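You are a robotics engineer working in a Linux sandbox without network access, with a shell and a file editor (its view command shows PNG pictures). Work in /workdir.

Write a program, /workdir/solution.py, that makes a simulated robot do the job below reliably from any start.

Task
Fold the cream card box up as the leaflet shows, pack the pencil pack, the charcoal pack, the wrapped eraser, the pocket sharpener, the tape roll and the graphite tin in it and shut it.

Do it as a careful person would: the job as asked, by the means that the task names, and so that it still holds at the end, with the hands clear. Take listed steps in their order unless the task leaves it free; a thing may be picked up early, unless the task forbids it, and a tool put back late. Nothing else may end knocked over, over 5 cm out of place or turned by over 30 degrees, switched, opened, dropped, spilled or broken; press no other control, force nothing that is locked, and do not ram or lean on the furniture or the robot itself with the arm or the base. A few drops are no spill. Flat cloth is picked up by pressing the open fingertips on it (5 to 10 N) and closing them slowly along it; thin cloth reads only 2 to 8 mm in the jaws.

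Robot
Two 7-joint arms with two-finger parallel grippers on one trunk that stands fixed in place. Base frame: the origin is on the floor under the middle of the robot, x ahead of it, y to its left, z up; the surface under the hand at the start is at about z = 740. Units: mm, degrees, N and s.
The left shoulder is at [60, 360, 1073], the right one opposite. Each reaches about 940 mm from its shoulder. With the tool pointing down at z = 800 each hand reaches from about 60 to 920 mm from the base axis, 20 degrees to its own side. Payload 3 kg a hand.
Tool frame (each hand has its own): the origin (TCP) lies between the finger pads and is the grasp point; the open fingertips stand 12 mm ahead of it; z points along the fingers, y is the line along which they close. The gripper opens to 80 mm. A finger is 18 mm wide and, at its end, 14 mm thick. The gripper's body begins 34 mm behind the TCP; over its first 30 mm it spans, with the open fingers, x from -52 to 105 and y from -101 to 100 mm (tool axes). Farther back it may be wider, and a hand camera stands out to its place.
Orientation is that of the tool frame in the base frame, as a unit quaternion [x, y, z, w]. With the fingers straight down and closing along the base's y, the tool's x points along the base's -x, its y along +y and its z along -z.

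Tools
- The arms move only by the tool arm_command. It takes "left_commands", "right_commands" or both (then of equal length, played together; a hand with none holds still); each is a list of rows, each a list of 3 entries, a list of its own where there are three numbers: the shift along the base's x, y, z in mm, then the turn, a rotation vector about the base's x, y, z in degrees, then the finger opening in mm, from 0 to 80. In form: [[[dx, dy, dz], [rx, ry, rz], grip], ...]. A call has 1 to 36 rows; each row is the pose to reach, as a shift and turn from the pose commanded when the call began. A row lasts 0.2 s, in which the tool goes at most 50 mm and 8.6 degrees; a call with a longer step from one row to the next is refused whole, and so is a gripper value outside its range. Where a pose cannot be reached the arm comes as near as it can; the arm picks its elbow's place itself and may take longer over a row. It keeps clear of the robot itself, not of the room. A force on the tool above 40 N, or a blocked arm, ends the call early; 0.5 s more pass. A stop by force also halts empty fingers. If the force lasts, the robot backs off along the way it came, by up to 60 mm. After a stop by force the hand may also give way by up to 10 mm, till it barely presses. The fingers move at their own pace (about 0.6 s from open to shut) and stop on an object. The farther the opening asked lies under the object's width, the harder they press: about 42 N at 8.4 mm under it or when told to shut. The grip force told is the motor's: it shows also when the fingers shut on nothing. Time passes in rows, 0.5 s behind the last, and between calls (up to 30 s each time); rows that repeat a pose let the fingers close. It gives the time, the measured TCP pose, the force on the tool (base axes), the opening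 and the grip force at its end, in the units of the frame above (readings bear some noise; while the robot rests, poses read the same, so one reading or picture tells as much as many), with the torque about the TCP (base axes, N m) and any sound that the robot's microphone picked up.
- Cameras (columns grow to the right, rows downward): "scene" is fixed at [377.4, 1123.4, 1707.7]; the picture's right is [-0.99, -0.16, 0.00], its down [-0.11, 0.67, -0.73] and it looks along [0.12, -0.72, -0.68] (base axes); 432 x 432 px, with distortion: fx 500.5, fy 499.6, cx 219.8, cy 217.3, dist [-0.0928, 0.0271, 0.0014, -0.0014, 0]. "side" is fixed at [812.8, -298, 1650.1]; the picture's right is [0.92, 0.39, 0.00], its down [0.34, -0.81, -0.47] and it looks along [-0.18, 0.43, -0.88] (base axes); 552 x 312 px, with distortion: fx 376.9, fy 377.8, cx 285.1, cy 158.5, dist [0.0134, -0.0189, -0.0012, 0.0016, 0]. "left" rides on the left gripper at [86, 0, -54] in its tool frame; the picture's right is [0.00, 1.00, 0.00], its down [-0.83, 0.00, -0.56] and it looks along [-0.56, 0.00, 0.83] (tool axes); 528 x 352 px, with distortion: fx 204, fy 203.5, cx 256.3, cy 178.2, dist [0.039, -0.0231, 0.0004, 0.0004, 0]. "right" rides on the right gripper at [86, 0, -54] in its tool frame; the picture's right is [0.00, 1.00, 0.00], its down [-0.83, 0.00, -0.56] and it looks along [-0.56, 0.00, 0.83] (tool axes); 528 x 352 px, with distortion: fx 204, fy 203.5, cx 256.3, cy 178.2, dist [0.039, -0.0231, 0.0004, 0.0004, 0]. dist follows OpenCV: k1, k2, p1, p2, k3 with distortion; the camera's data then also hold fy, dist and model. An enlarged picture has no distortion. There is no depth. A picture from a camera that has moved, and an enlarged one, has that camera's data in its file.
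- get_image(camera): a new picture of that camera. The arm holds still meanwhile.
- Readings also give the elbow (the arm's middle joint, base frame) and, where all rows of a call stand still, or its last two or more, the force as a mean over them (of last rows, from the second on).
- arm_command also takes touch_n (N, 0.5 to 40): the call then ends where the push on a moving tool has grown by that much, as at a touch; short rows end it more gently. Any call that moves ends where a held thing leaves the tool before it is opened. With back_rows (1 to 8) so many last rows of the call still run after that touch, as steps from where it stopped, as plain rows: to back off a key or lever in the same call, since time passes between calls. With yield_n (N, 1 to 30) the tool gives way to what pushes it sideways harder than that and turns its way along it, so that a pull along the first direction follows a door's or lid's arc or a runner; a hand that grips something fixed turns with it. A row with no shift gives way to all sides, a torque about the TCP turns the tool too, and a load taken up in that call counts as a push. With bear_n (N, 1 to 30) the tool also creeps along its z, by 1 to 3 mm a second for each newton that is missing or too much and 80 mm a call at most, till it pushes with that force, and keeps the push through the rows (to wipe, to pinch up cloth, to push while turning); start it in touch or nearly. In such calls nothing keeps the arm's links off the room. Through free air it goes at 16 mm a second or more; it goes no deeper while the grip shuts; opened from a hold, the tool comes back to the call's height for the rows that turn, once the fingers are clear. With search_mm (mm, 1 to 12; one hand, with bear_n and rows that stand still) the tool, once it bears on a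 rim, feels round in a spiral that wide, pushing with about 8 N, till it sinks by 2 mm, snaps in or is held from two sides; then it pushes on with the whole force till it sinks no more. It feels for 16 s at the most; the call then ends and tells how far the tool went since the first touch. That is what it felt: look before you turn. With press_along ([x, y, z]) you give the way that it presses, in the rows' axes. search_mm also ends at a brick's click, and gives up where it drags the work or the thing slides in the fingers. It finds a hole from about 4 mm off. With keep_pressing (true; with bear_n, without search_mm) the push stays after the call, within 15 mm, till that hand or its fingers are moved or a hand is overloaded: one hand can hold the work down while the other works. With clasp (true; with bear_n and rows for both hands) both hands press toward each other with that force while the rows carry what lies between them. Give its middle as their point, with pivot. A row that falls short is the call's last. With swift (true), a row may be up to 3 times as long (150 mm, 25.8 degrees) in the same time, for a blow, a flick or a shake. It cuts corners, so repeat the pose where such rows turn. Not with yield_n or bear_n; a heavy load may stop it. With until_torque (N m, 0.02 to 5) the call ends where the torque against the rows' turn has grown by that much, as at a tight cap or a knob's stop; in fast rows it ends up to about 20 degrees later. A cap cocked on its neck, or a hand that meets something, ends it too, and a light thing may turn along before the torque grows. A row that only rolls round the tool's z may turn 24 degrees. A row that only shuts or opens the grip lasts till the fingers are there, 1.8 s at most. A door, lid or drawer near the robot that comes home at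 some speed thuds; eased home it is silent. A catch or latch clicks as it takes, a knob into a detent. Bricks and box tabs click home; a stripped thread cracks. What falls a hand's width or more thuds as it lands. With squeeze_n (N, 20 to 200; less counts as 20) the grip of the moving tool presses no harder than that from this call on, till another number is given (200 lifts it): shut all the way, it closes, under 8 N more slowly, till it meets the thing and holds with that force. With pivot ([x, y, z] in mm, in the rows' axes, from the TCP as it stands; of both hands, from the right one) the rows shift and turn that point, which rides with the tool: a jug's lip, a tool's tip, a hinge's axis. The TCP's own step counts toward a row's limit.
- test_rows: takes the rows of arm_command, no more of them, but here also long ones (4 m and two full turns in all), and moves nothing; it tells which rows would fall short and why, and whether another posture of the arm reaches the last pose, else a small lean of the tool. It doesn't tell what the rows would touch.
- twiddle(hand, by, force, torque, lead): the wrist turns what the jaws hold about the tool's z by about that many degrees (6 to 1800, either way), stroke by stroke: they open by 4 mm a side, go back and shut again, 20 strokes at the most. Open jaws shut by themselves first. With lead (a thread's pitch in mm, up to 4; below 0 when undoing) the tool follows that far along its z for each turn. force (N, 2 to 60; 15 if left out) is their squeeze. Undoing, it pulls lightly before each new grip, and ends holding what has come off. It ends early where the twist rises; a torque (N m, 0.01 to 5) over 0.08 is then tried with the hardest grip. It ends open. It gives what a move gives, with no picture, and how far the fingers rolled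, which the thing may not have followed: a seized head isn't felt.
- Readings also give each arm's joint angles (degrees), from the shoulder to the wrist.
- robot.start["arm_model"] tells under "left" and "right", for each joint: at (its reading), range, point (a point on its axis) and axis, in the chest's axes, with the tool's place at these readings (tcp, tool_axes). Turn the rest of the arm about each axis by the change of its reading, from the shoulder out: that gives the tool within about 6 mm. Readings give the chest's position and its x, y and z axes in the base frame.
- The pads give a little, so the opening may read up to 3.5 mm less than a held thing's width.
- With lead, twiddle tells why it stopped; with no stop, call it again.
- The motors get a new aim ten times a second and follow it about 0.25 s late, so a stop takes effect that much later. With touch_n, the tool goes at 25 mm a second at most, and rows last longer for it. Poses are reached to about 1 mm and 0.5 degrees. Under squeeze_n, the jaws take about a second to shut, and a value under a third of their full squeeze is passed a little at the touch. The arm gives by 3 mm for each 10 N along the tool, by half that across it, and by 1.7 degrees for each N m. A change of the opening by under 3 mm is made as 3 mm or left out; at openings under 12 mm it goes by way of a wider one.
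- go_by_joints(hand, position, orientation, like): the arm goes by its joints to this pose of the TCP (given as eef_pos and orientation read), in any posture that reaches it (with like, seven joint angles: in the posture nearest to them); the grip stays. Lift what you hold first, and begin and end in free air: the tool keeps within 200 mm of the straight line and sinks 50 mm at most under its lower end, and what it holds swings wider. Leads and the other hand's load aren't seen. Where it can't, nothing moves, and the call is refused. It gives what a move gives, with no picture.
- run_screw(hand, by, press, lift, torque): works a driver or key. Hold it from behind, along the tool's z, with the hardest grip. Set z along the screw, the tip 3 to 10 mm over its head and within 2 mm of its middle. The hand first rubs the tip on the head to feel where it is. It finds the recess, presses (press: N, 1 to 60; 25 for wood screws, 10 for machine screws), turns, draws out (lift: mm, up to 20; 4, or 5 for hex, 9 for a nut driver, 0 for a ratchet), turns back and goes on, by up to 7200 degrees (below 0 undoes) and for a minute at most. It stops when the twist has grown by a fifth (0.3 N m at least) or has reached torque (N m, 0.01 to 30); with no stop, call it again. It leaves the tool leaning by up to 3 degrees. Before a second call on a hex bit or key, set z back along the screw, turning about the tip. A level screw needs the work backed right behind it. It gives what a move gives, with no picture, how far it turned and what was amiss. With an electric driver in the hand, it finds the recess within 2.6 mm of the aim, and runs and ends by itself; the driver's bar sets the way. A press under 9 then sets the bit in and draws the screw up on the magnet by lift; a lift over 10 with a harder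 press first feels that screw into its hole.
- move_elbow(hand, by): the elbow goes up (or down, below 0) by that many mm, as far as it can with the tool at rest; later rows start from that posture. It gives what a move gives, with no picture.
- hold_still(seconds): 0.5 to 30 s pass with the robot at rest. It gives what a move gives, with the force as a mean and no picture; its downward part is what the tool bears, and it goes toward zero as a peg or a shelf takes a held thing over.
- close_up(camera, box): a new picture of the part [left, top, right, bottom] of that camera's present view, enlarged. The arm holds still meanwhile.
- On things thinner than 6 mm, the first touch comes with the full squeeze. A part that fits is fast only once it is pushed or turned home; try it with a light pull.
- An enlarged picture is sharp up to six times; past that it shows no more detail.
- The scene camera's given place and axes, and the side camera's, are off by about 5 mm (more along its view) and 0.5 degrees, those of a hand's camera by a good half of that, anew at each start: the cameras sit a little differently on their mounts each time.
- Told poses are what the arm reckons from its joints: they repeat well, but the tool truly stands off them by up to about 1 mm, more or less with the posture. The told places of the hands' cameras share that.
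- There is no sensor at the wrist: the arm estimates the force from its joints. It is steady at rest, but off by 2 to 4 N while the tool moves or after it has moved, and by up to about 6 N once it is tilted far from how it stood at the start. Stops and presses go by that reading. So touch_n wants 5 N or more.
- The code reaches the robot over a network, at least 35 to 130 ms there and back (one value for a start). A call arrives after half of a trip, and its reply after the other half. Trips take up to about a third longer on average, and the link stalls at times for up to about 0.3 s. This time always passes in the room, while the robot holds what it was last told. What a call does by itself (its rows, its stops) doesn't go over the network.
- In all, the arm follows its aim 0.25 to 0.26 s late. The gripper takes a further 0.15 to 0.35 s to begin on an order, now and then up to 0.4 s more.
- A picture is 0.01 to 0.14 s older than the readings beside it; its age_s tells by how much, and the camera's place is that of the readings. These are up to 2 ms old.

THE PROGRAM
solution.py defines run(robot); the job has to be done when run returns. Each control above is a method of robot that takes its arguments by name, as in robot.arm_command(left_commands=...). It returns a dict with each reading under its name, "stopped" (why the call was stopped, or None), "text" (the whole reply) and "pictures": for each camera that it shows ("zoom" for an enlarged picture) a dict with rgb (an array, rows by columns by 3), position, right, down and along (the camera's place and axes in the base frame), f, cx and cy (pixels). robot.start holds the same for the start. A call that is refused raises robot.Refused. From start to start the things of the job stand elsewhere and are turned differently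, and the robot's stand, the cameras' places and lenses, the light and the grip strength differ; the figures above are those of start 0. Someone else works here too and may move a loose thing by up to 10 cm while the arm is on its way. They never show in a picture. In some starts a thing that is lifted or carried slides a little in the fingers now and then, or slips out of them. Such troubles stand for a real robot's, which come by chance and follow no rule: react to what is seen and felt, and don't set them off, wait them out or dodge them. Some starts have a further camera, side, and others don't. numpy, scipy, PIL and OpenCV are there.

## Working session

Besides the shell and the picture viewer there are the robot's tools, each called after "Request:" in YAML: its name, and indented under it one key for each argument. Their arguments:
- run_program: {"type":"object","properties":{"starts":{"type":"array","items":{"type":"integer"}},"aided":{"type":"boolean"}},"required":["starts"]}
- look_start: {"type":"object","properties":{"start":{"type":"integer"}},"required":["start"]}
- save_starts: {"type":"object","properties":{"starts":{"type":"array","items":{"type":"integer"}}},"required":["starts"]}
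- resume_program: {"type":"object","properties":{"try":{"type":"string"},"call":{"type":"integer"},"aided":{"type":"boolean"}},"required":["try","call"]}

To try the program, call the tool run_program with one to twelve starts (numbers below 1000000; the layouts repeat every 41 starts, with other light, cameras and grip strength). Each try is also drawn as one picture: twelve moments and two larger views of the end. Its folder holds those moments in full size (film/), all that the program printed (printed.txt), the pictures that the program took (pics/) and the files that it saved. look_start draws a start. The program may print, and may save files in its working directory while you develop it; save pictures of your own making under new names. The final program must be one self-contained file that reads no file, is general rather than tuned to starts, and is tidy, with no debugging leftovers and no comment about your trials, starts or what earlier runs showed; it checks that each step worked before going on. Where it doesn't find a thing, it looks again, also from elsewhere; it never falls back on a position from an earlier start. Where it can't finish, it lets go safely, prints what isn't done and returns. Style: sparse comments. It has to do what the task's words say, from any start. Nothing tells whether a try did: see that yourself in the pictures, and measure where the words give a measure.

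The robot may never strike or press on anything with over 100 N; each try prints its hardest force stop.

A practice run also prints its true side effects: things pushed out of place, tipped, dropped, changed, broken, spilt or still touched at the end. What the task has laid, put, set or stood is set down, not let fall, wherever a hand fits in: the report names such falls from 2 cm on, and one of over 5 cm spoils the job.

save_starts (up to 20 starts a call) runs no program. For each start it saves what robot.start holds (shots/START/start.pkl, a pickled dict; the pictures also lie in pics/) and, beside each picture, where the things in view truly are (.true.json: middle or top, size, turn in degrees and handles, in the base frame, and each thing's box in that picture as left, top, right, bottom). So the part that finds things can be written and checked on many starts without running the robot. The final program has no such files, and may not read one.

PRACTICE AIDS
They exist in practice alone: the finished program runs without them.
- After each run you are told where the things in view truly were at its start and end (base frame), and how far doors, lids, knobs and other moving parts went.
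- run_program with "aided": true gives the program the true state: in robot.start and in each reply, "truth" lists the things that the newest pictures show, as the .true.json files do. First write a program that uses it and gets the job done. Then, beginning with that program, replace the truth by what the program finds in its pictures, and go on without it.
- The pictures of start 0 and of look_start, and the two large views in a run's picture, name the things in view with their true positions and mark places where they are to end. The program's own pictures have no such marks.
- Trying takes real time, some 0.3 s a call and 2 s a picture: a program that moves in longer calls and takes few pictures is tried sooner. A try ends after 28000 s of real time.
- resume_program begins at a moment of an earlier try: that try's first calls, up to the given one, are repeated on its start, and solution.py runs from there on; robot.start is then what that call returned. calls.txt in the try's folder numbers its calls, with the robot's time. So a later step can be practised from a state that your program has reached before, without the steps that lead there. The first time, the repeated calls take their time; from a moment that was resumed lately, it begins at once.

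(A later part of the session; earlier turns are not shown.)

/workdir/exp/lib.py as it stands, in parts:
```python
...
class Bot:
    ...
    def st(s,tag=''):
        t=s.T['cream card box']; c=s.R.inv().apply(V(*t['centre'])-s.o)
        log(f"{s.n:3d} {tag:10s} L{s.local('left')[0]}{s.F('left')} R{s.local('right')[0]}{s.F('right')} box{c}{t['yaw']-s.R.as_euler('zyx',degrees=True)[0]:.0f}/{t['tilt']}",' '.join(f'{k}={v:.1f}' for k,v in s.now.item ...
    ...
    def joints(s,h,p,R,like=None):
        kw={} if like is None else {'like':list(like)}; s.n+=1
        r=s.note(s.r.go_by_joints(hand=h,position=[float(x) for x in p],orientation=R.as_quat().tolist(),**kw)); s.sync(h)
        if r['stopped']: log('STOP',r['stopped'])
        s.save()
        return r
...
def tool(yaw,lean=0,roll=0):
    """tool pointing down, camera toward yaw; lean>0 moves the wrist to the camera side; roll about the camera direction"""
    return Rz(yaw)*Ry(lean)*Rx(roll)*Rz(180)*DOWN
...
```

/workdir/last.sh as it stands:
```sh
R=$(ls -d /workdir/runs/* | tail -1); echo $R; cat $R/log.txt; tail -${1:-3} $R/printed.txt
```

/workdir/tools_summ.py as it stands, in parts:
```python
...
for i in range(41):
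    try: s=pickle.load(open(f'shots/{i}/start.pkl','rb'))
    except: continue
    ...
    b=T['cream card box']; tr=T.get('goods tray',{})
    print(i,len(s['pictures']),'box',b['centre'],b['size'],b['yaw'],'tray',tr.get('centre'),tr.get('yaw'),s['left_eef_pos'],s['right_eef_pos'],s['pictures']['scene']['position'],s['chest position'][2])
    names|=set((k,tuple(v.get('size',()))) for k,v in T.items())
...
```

```bash
cd /workdir; sh last.sh | sed 's/ R\[[^]]*\]\[[^]]*\]//'
```

```text
/workdir/runs/021_start2
 23 a92        L[-109.    -0.2   29.7][-5.1  0.9  0.5] box[-1.1  1.9  1. ]0/0 Ls=96.4
 24   rel      L[-148.5   -0.5   10.7][0.3 0.8 0.1] box[-1.1  1.9  1. ]0/0 Ls=54.6
 25 a105       L[-102.2   -0.2   29.7][-4.   1.2  1.9] box[-1.1  1.9  1. ]0/0 Ls=108.8
 26   rel      L[-148.6   -0.8   10.4][0.6 1.1 0.8] box[-1.1  1.9  1. ]0/0 Ls=57.8
 27 a118       L[-95.   -0.   29.1][-4.3  1.7  0. ] box[-1.1  1.9  1. ]0/0 Ls=120.6
 28   rel      L[-149.    -0.3   10.3][0.5 1.2 1.2] box[-1.2  2.9  1. ]0/0 Ls=63.0
 29 a128       L[-90.6   0.   25.3][-3.   1.6  3. ] box[-1.2  2.9  1. ]0/0 Ls=130.2
 30   rel      L[-148.2   -0.6   11. ][0.4 1.6 0.6] box[-1.2  2.9  1. ]0/0 Ls=68.4
 32 a128       L[-90.2  -0.1  24.8][-3.3  2.   3. ] box[-1.2  2.9  1. ]0/0 Ls=131.3
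 33   rel      L[-148.8   -0.5   10.6][0.7 1.4 1.7] box[-1.2  2.9  1. ]0/0 Ls=77.2
 34 a128       L[-89.9  -0.1  24.8][-2.4  2.2  2.7] box[-1.2  2.9  1. ]0/0 Ls=131.7
 35   rel      L[-148.9   -0.6   10.5][0.9 1.5 1.2] box[-1.2  2.9  1. ]0/0 Ls=77.5
 36   rel      L[-148.8   -0.6   10.5][0.9 1.4 1.2] box[-1.2  2.9  1. ]1/0 Ls=77.5
 37   rel      L[-148.9   -0.6   10.5][0.9 1.5 1.3] box[-1.2  2.9  1. ]1/0 Ls=77.5
 38   rel      L[-148.9   -0.6   10.5][0.9 1.5 1.3] box[-1.2  2.9  1. ]1/0 Ls=77.5
```

```bash
cd /workdir
cat > /tmp/g.py <<'E'
import cv2,numpy as np,json,pickle,sys
def proj(c,P):
    P=P-np.array(c['position']); z=P@c['along']; x=(P@c['right'])/z; y=(P@c['down'])/z
    k1,k2,p1,p2,k3=c.get('dist',[0]*5); r=x*x+y*y; f=1+k1*r+k2*r*r
    u=c['cx']+c['f']*(x*f+2*p1*x*y+p2*(r+2*x*x)); v=c['cy']+c.get('fy',c['f'])*(y*f+p1*(r+2*y*y)+2*p2*x*y)
    bad=(z<1)|(r>3); u[bad]=-9; return u.astype(np.float32),v.astype(np.float32)
S=4.2
Y,X=np.meshgrid(700-np.arange(330)*S,1200-np.arange(250)*S)
P=np.stack([X,Y,X*0+740],-1)
ims=[]
for i in range(40):
    s=pickle.load(open(f'shots/{i}/start.pkl','rb')); st=[]
    for k,c in s['pictures'].items():
        u,v=proj(c,P); im=cv2.remap(c['rgb'],u,v,cv2.INTER_LINEAR).astype(float); ok=(u>1)&(v>1)&(u<c['rgb'].shape[1]-2)&(v<c['rgb'].shape[0]-2)
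        if k in('left','right'): ok&=v<235
        st.append((im,ok,k))
    o=np.zeros(P.shape)
    for name in ('scene','side','right','left'):
        for im,ok,k in st:
            if k==name: o[ok]=im[ok]
    o=np.ascontiguousarray(o.astype(np.uint8)[:,:,::-1])
    for x in (400,800): cv2.line(o,(0,int((1200-x)/S)),(330,int((1200-x)/S)),(255,0,0))
    for y in (-400,0,400): cv2.line(o,(int((700-y)/S),0),(int((700-y)/S),250),(255,0,0))
    cv2.putText(o,str(i),(3,20),0,.7,(0,0,255),2); ims.append(o)
for k in range(2): cv2.imwrite(f'/tmp/m{k}.png',np.vstack([np.hstack(ims[k*20+j*5:k*20+j*5+5]) for j in range(4)]))
E
python3 /tmp/g.py
```

```text
(no output)
```

View /tmp/m0.png

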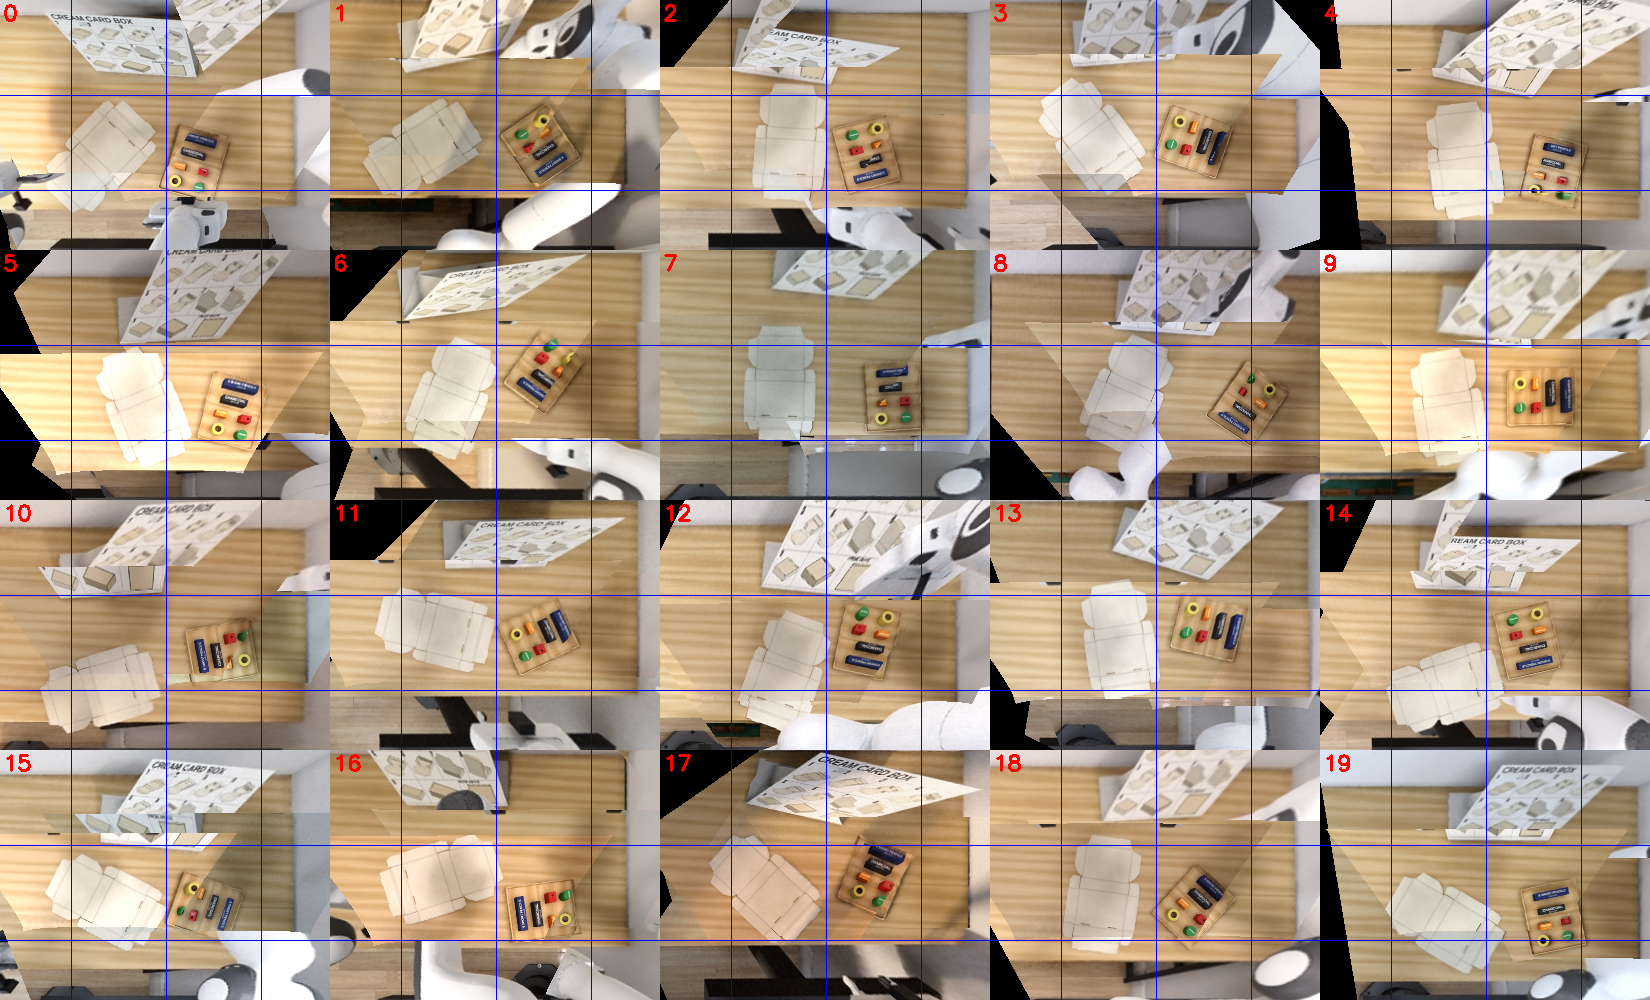

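View /tmp/m1.png

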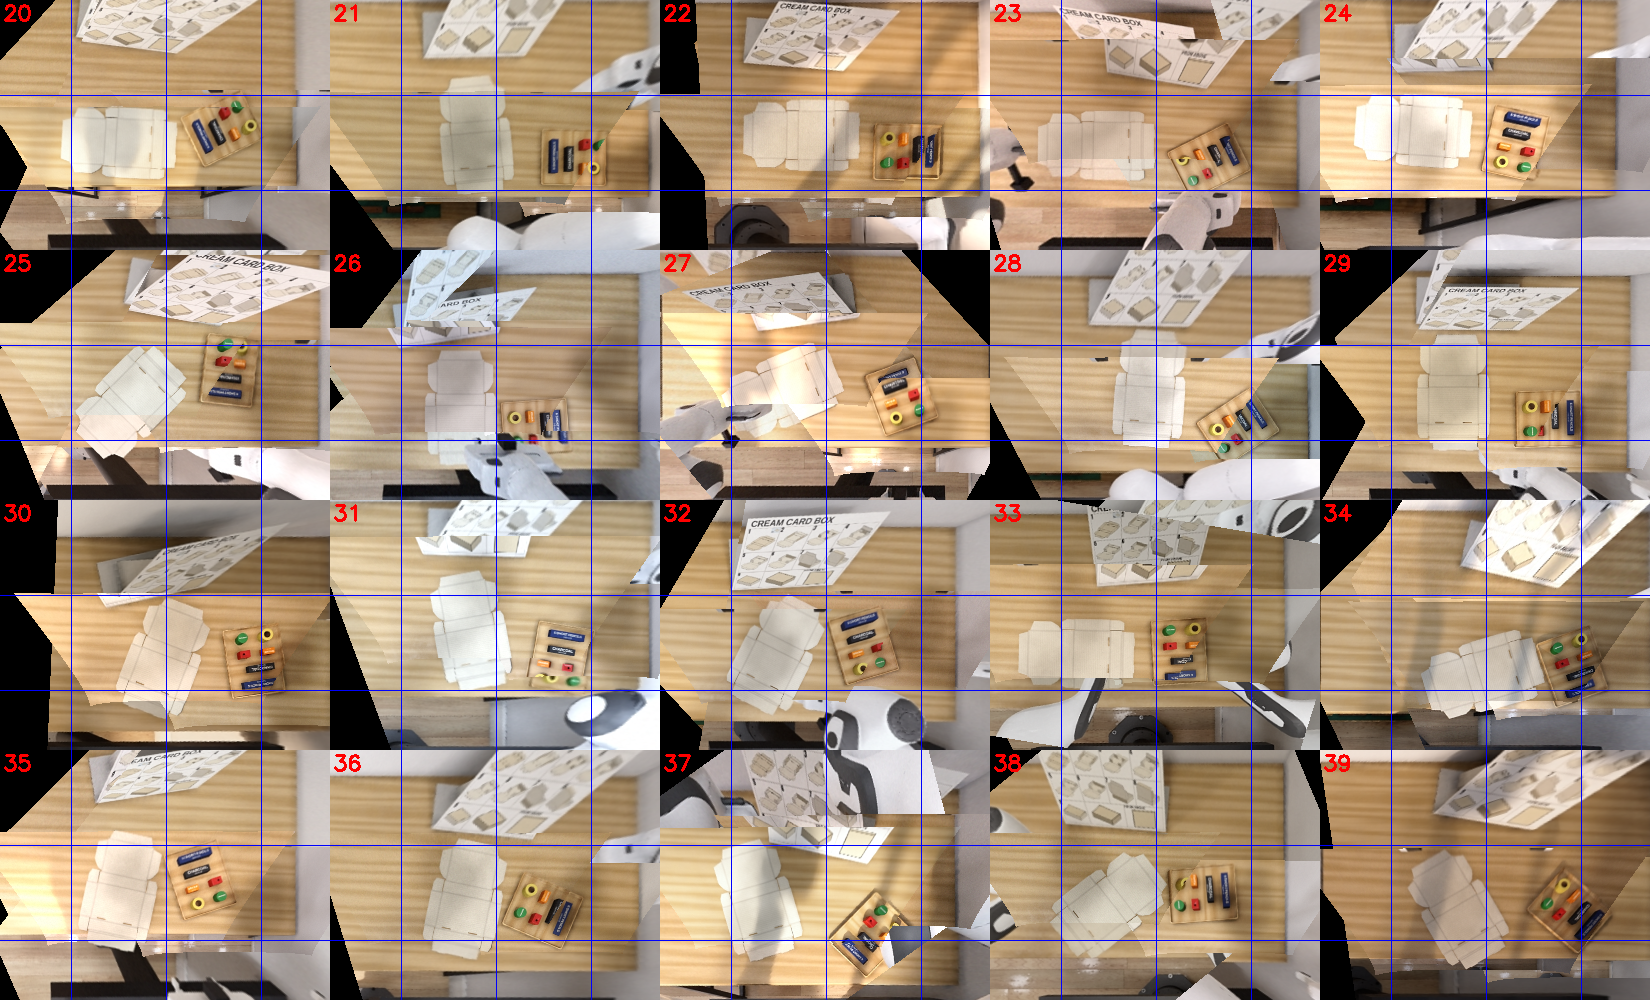

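```bash
cd /workdir; ls; ls exp runs
```

```text
exp
geo.py
last.sh
lib0.py
mk.py
mont.py
pics
runs
shots
solution.py
start0
tools_summ.py
exp:
e1.py
e2.py
e3.py
lib.py
model.py

runs:
003_start2
004_start2
005_start2
006_start2
007_start2
008_start2
009_start2
010_start2
011_start2
012_start2
013_start2
014_start2
015_start2
016_start2
017_start2
018_start2
019_start2
020_start2
021_start2
```

```bash
cd /workdir; cat exp/lib.py; echo ------; cat exp/model.py; echo ------; cat exp/e2.py; echo -----; cat mk.py; cat last.sh
```

```text
import numpy as np, cv2, pickle, base64
from scipy.spatial.transform import Rotation as Rot, Slerp
np.set_printoptions(precision=1,suppress=True,linewidth=200)
DOWN=Rot.from_quat([0,1,0,0])
def Rz(a): return Rot.from_euler('z',a,degrees=True)
def Ry(a): return Rot.from_euler('y',a,degrees=True)
def Rx(a): return Rot.from_euler('x',a,degrees=True)
def V(*a): return np.array(a,float)
sin=lambda a: np.sin(np.radians(a)); cos=lambda a: np.cos(np.radians(a))
TIP=V(0,0,12)
LOG=open('log.txt','w')
def log(*a): print(*a,file=LOG,flush=True)
SHORT={'right side':'Rs','left side':'Ls','right front ear':'RF','left front ear':'LF','right back ear':'RB','left back ear':'LB','front wall':'fw','wall top':'wt','inner wall':'iw','back wall':'bw','lid':'lid','left lid wing':'Lw','right lid wing':'Rw','lid flap':'flap'}
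class Bot:
    def __init__(s,robot):
        s.r=robot; s.last=robot.start; s.cmd={}; s.grip={}; s.T={}; s.strict=True; s.n=0; s.now={}
        s.o=V(0,0,740); s.R=Rz(0)
        s.note(s.last)
        for h in ('left','right'):
            s.sync(h); s.grip[h]=float(np.clip(round(s.last[h+'_grip_width']),0,80))
            if s.grip[h]<4: s.grip[h]=0.0
        s.mem={}; s.states={}
        if STATE: s.__dict__.update(pickle.loads(base64.b64decode(STATE)))
    def save(s):
        s.states[s.n]=pickle.dumps({k:getattr(s,k) for k in ('cmd','grip','n','o','R','mem','T')})
        pickle.dump(s.states,open('states.pkl','wb'))
    def pose(s,h): return np.array(s.last[h+'_eef_pos']),Rot.from_quat(s.last[h+'_orientation'])
    def sync(s,h): s.cmd[h]=s.pose(h)
    def note(s,r):
        if 'left_eef_pos' in r: s.last=r
        s.now={}
        for t in (r.get('truth') or []):
            s.T[t['name']]=t
            if 'now' in t: s.now[SHORT[t['name'][15:]]]=t['now']
        return r
    def frame(s):
        t=s.T['cream card box']; s.o=V(t['centre'][0],t['centre'][1],740); s.R=Rz(t['yaw'])
    def W(s,p,R): return s.o+s.R.apply(p)-(s.R*R).apply(TIP), s.R*R
    def local(s,h,cmd=False):
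        p,R=s.cmd[h] if cmd else s.pose(h)
        return s.R.inv().apply(p+R.apply(TIP)-s.o), s.R.inv()*R
    def F(s,h): return s.R.inv().apply(s.last.get(h+'_mean force') or s.last[h+'_wrist_force'])
    def st(s,tag=''):
        t=s.T['cream card box']; c=s.R.inv().apply(V(*t['centre'])-s.o)
        log(f"{s.n:3d} {tag:10s} L{s.local('left')[0]}{s.F('left')} R{s.local('right')[0]}{s.F('right')} box{c}{t['yaw']-s.R.as_euler('zyx',degrees=True)[0]:.0f}/{t['tilt']}",' '.join(f'{k}={v:.1f}' for k,v in s.now.items() if abs(v)>0.15))
    def pic(s,c,box=None):
        s.n+=1
        r=s.note(s.r.get_image(camera=c) if box is None else s.r.close_up(camera=c,box=box)); s.save(); return r
    def joints(s,h,p,R,like=None):
        kw={} if like is None else {'like':list(like)}; s.n+=1
        r=s.note(s.r.go_by_joints(hand=h,position=[float(x) for x in p],orientation=R.as_quat().tolist(),**kw)); s.sync(h)
        if r['stopped']: log('STOP',r['stopped'])
        s.save()
        return r
    def move(s,left=None,right=None,v=40,w=8,hold=0,**kw):
        """waypoints (tip position, rotation, grip) in the box frame"""
        paths={h:(p if isinstance(p,list) else [p]) for h,p in (('left',left),('right',right)) if p is not None}
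        N=max(len(p) for p in paths.values()); rows={h:[] for h in paths}
        cur={h:(*s.local(h,True),s.grip[h]) for h in paths}
        for i in range(N):
            nxt={}
            for h,p in paths.items():
                q=p[min(i,len(p)-1)]; nxt[h]=(V(*q[0]) if q[0] is not None else cur[h][0],q[1] if len(q)>1 and q[1] is not None else cur[h][1],q[2] if len(q)>2 else cur[h][2])
            n=int(max(1,*[np.ceil(max(np.linalg.norm(nxt[h][0]-cur[h][0])/v,np.degrees((nxt[h][1]*cur[h][1].inv()).magnitude())/w)-1e-6) for h in paths]))
            for h in paths:
                rv=(nxt[h][1]*cur[h][1].inv()).as_rotvec()
                for k in range(1,n+1):
                    rows[h].append((*s.W(cur[h][0]+(nxt[h][0]-cur[h][0])*k/n,Rot.from_rotvec(rv*k/n)*cur[h][1]),nxt[h][2]))
            cur=nxt
        for h in rows: rows[h]+= [rows[h][-1]]*hold
        M=len(next(iter(rows.values())))
        for i in range(0,M,36):
            a={}
            for h in rows:
                p0,R0=s.cmd[h]
                a[h+'_commands']=[[(p-p0).tolist(),(R*R0.inv()).as_rotvec(degrees=True).tolist(),float(g)] for p,R,g in rows[h][i:i+36]]
            s.n+=1; r=s.note(s.r.arm_command(**a,**kw))
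            for h in rows:
                e=rows[h][i:i+36][-1]; s.cmd[h]=e[:2]; s.grip[h]=e[2]
            extra=[l for l in r['text'].split('\n') if not l.startswith(('time_s','left_','right_','chest','left joints','right joints','stops so far'))]
            if extra: log('   >>',' | '.join(extra)[:400])
            if r['stopped'] or 'out of reach' in r['text']:
                for h in rows: s.sync(h)
                s.save()
                if s.strict and not kw.get('touch_n'): s.st('halt'); s.pic('scene'); raise SystemError('halt')
                break
            s.save()
        return r
def tool(yaw,lean=0,roll=0):
    """tool pointing down, camera toward yaw; lean>0 moves the wrist to the camera side; roll about the camera direction"""
    return Rz(yaw)*Ry(lean)*Rx(roll)*Rz(180)*DOWN
def test(b,**poses):
    a={}
    for h,ps in poses.items():
        p0,R0=b.cmd[h]; a[h+'_commands']=[]
        for q in ps:
            p,R=b.W(V(*q[0]),q[1]); a[h+'_commands'].append([(p-p0).tolist(),(R*R0.inv()).as_rotvec(degrees=True).tolist(),q[2]])
    return b.r.test_rows(**a)
------
from scipy.spatial import ConvexHull
TH=2.6; HZ=1.3
def _mir(p): return [(-x,y) for x,y in p]
def _sym(p): return p+_mir(p)[::-1]
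# name: parent, pivot(x,y), axis(x,y), outline
PAN={'base':(None,(0,0),(1,0),_sym([(101.5,-76.5),(101.5,76.5)])),
 'fw':('base',(0,-76.5),(-1,0),_sym([(102.5,-76.5),(102.5,-123.6)])),
 'wt':('fw',(0,-123.6),(-1,0),_sym([(98.5,-123.6),(98.5,-130.3)])),
 'iw':('wt',(0,-130.3),(-1,0),_sym([(98.5,-130.3),(96,-174.5),(73,-177.3)])),
 'bw':('base',(0,76.5),(1,0),_sym([(102,76.5),(102,123.6)])),
 'lid':('bw',(0,123.6),(1,0),_sym([(97.5,123.6),(97.5,266.8)])),
 'flap':('lid',(0,266.8),(1,0),_sym([(92,266.8),(81,305.5)]))}
for S,m in (('R',1),('L',-1)):
    f=(lambda p:p) if m>0 else _mir
    PAN[S+'s']=('base',(101.5*m,0),(0,-m),f([(101.5,-73.2),(148.5,-73.2),(148.5,73.2),(101.5,73.2)]))
    PAN[S+'F']=(S+'s',(125*m,-73.2),(-1,0),f([(104.5,-73.2),(147,-73.2),(147,-112),(138,-132),(104.5,-132)]))
    PAN[S+'B']=(S+'s',(125*m,73.2),(1,0),f([(104.5,73.2),(147,73.2),(147,108),(137,127),(104.5,127)]))
    PAN[S+'w']=('lid',(96.8*m,195),(0,-m),f([(96.8,130),(104,131.5),(113,136),(122,146),(136,172),(136,245),(98,260),(96.8,260)]))
def panel_T(ang):
    T={}
    for k,(par,pv,ax,_) in PAN.items():
        if par is None: T[k]=(np.eye(3),np.zeros(3)); continue
        R=Rot.from_rotvec(V(*ax,0)*ang.get(k,0),degrees=True).as_matrix(); c=V(*pv,HZ)
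        Rp,tp=T[par]; T[k]=(Rp@R,Rp@(c-R@c)+tp)
    return T
class Hull:
    def __init__(s,pts,step=2.5):
        pts=np.array(pts,float); h=ConvexHull(pts); s.eq=np.unique(np.round(h.equations,5),axis=0); s.v=pts[h.vertices]
        on=np.abs(s.v@s.eq[:,:3].T+s.eq[:,3])<1e-2; s.e=[(i,j) for i in range(len(s.v)) for j in range(i) if (on[i]&on[j]).sum()>=2]
        s.s=np.vstack([np.linspace(s.v[i],s.v[j],int(np.linalg.norm(s.v[i]-s.v[j])/step)+2) for i,j in s.e])
        s.c=s.v.mean(0); s.r=np.linalg.norm(s.v-s.c,axis=1).max()
    def sd(s,P): return (P@s.eq[:,:3].T+s.eq[:,3]).max(1)
def _box(x,y,z): return [(a,b,c) for a in x for b in y for c in z]
PH={k:Hull([(x,y,z) for x,y in v[3] for z in (0,TH)]) for k,v in PAN.items()}
# hand parts, origin at the finger tips (tool z=12)
FING=[Hull(_box((-9,9),(0,m*14.3),(0,-19))+_box((-10.5,10.5),(m*1,m*25.5),(-35,-46))) for m in (1,-1)]
HP={'body':Hull(_box((-14,14),(-92,92),(-46,))+_box((-21,21),(-102,102),(-56,-122))+_box((-31,31),(-31,31),(-115,))),
    'cam':Hull([(x,y,z-12) for y in (-17,17) for x,z in ((87,-46),(107,-69),(88,-83),(69,-59))]),
    'strut':Hull([(x,y,z-12) for y in (-8,8) for x,z in ((78,-66),(82,-75),(25,-88),(28,-98))]),
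    'dummy':Hull(_box((-52,-27),(-17,17),(-57,-97))),
    'wrist':Hull([(45*cos(a),45*sin(a),z) for a in range(0,360,30) for z in (-127,-290)],6),
    'pilot':Hull(_box((-25,25),(0,-97),(-130,-170)),5),'cable':Hull(_box((-7,7),(40,108),(-100,-142)),5)}
def hand_parts(p,R,g):
    M=R.as_matrix(); p=V(*p)
    out={k:(h,M,p) for k,h in HP.items()}
    out['f+']=(FING[0],M,p+M[:,1]*g/2); out['f-']=(FING[1],M,p-M[:,1]*g/2)
    return out
def box_parts(ang): return {k:(PH[k],*t) for k,t in panel_T(ang).items()}
def dist(A,B,far=30):
    (a,Ra,ta),(b,Rb,tb)=A,B
    d=np.linalg.norm(Ra@a.c+ta-Rb@b.c-tb)-a.r-b.r
    if d>far: return d
    return min(b.sd((a.s@Ra.T+ta-tb)@Rb).min(),a.sd((b.s@Rb.T+tb-ta)@Ra).min())
def near(A,B,lim=6):
    return {(i,j):round(float(d),1) for i,x in A.items() for j,y in B.items() if (d:=dist(x,y,lim))<lim}
def low(A,lim=6): return {(i,'table'):round(float(z),1) for i,(h,R,t) in A.items() if (z:=(h.v@R.T+t)[:,2].min())<lim}
def report(ang,L=None,R=None,lim=5):
    B=box_parts(ang); o={}; H={n:hand_parts(*q) for n,q in (('L',L),('R',R)) if q}
    for n,h in H.items(): o.update({n+':'+i+'/'+j:d for (i,j),d in {**near(h,B,lim),**low(h,lim)}.items()})
    if len(H)==2: o.update({'LR:'+i+'/'+j:d for (i,j),d in near(H['L'],H['R'],lim+5).items()})
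    return ' '.join(f'{k}={v}' for k,v in o.items())
def draw(ang,L=None,R=None,view=(-60,25),sc=1.2,size=480,centre=(0,0,60)):
    az,el=view; f=-V(cos(el)*cos(az),cos(el)*sin(az),sin(el)); rt=V(-sin(az),cos(az),0); up=np.cross(rt,f)
    im=np.full((size,size,3),255,np.uint8); items=[(v,(0,90,170)) for v in box_parts(ang).values()]
    for q,c in ((L,(200,60,0)),(R,(0,140,0))):
        if q: items+=[(v,c) for v in hand_parts(*q).values()]
    for (h,M,t),c in items:
        P=h.v@M.T+t-centre; uv=np.stack([P@rt,-P@up],1)*sc+size/2
        for i,j in h.e: cv2.line(im,tuple((uv[i]*8).astype(int)),tuple((uv[j]*8).astype(int)),c,1,cv2.LINE_AA,3)
    return im
------
def run(robot):
    b=Bot(robot); b.frame()
    b.move(left=((-125,0,150),Ry(-3)*tool(270),80),right=((55,0,150),tool(0,10),60))
    b.pic('left')
    b.move(left=((-115,0,14),),right=((55,0,15),))
    b.move(right=((55,0,-9),),v=3,hold=3); b.st('hold')
    def P(x,z,t):
        R=Ry(-t)*tool(270); return (V(x,0,z)+Ry(-t).apply([40,0,0]),R,80)
    pre=6
    b.move(left=[P(-156,15,3),P(-154,0.3,3),P(-151,0.3,3)],v=5,hold=1)
    b.move(left=P(-148.5+pre,0.5,3),v=2,hold=1); b.st('pre')
    b.move(left=[P(-101.5-(47-pre)*cos(a),0.5+(47-pre)*sin(a),3) for a in (3,6,9,12,16,20,25,30,35,40)],v=3); b.st('40')
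    b.move(left=P(-152,22,3),v=5); b.st('rel')
    b.move(left=[P(-160,70,3),((-175,0,70),tool(180),0),((-175,0,30),)],hold=2); b.st('rel')
    b.move(right=[((55,0,15),),((20,0,15),tool(0,10),60)],v=10); b.move(right=((20,0,-8),),v=3,hold=2)
    def P(x,z,t=20):
        R=tool(180,t); return (V(x,0,z)+R.apply([9,0,0]),R,0)
    def touch(a,z,t=20):
        lo,hi=-175,-101.5-(z-1.3)/np.tan(np.radians(a))
        for i in range(12):
            m=(lo+hi)/2
            if dist(hand_parts(*P(m,z,t))['f+'],box_parts({'Ls':a})['Ls'])>0: lo=m
            else: hi=m
        return lo
    Z=lambda a: max(7,min(47*sin(a)-10,32))
    b.move(left=[P(-165,20),P(-160,7)],v=6,hold=2); b.st()
    cur=b.now['Ls']
    for a in (45,60,75,90,90,100,110,120,130,140):
        b.move(left=[P(touch(x,Z(x))+1.5,Z(x)) for x in np.linspace(cur,a,6)],v=4,hold=2); b.st('a%d'%a)
        if b.now['Ls']<a-20: return
        if a in(90,120): b.move(left=(None,),hold=25); b.st(' +5s')
        cur=max(15,a-35)
        b.move(left=[P(touch(x,Z(x))-1,Z(x)) for x in np.linspace(a,cur,5)],v=6,hold=2); b.st('  rel')
    b.move(left=(None,),hold=35); b.st('  rel')
    b.pic('left'); b.pic('right'); b.pic('scene')
-----
"""mk.py exp [try call]: build solution.py from exp/lib.py, exp/model.py and exp/<exp>.py"""
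import sys,pickle,base64,glob
st=''
if len(sys.argv)>2:
    d=glob.glob(f'runs/{sys.argv[2]}*')[0]
    st=base64.b64encode(pickle.load(open(d+'/states.pkl','rb'))[int(sys.argv[3])]).decode()
open('solution.py','w').write(f'STATE={st!r}\n'+''.join(open(f'exp/{n}.py').read() for n in ['lib','model']+sys.argv[1].split(',')))
R=$(ls -d /workdir/runs/* | tail -1); echo $R; cat $R/log.txt; tail -${1:-3} $R/printed.txt
```

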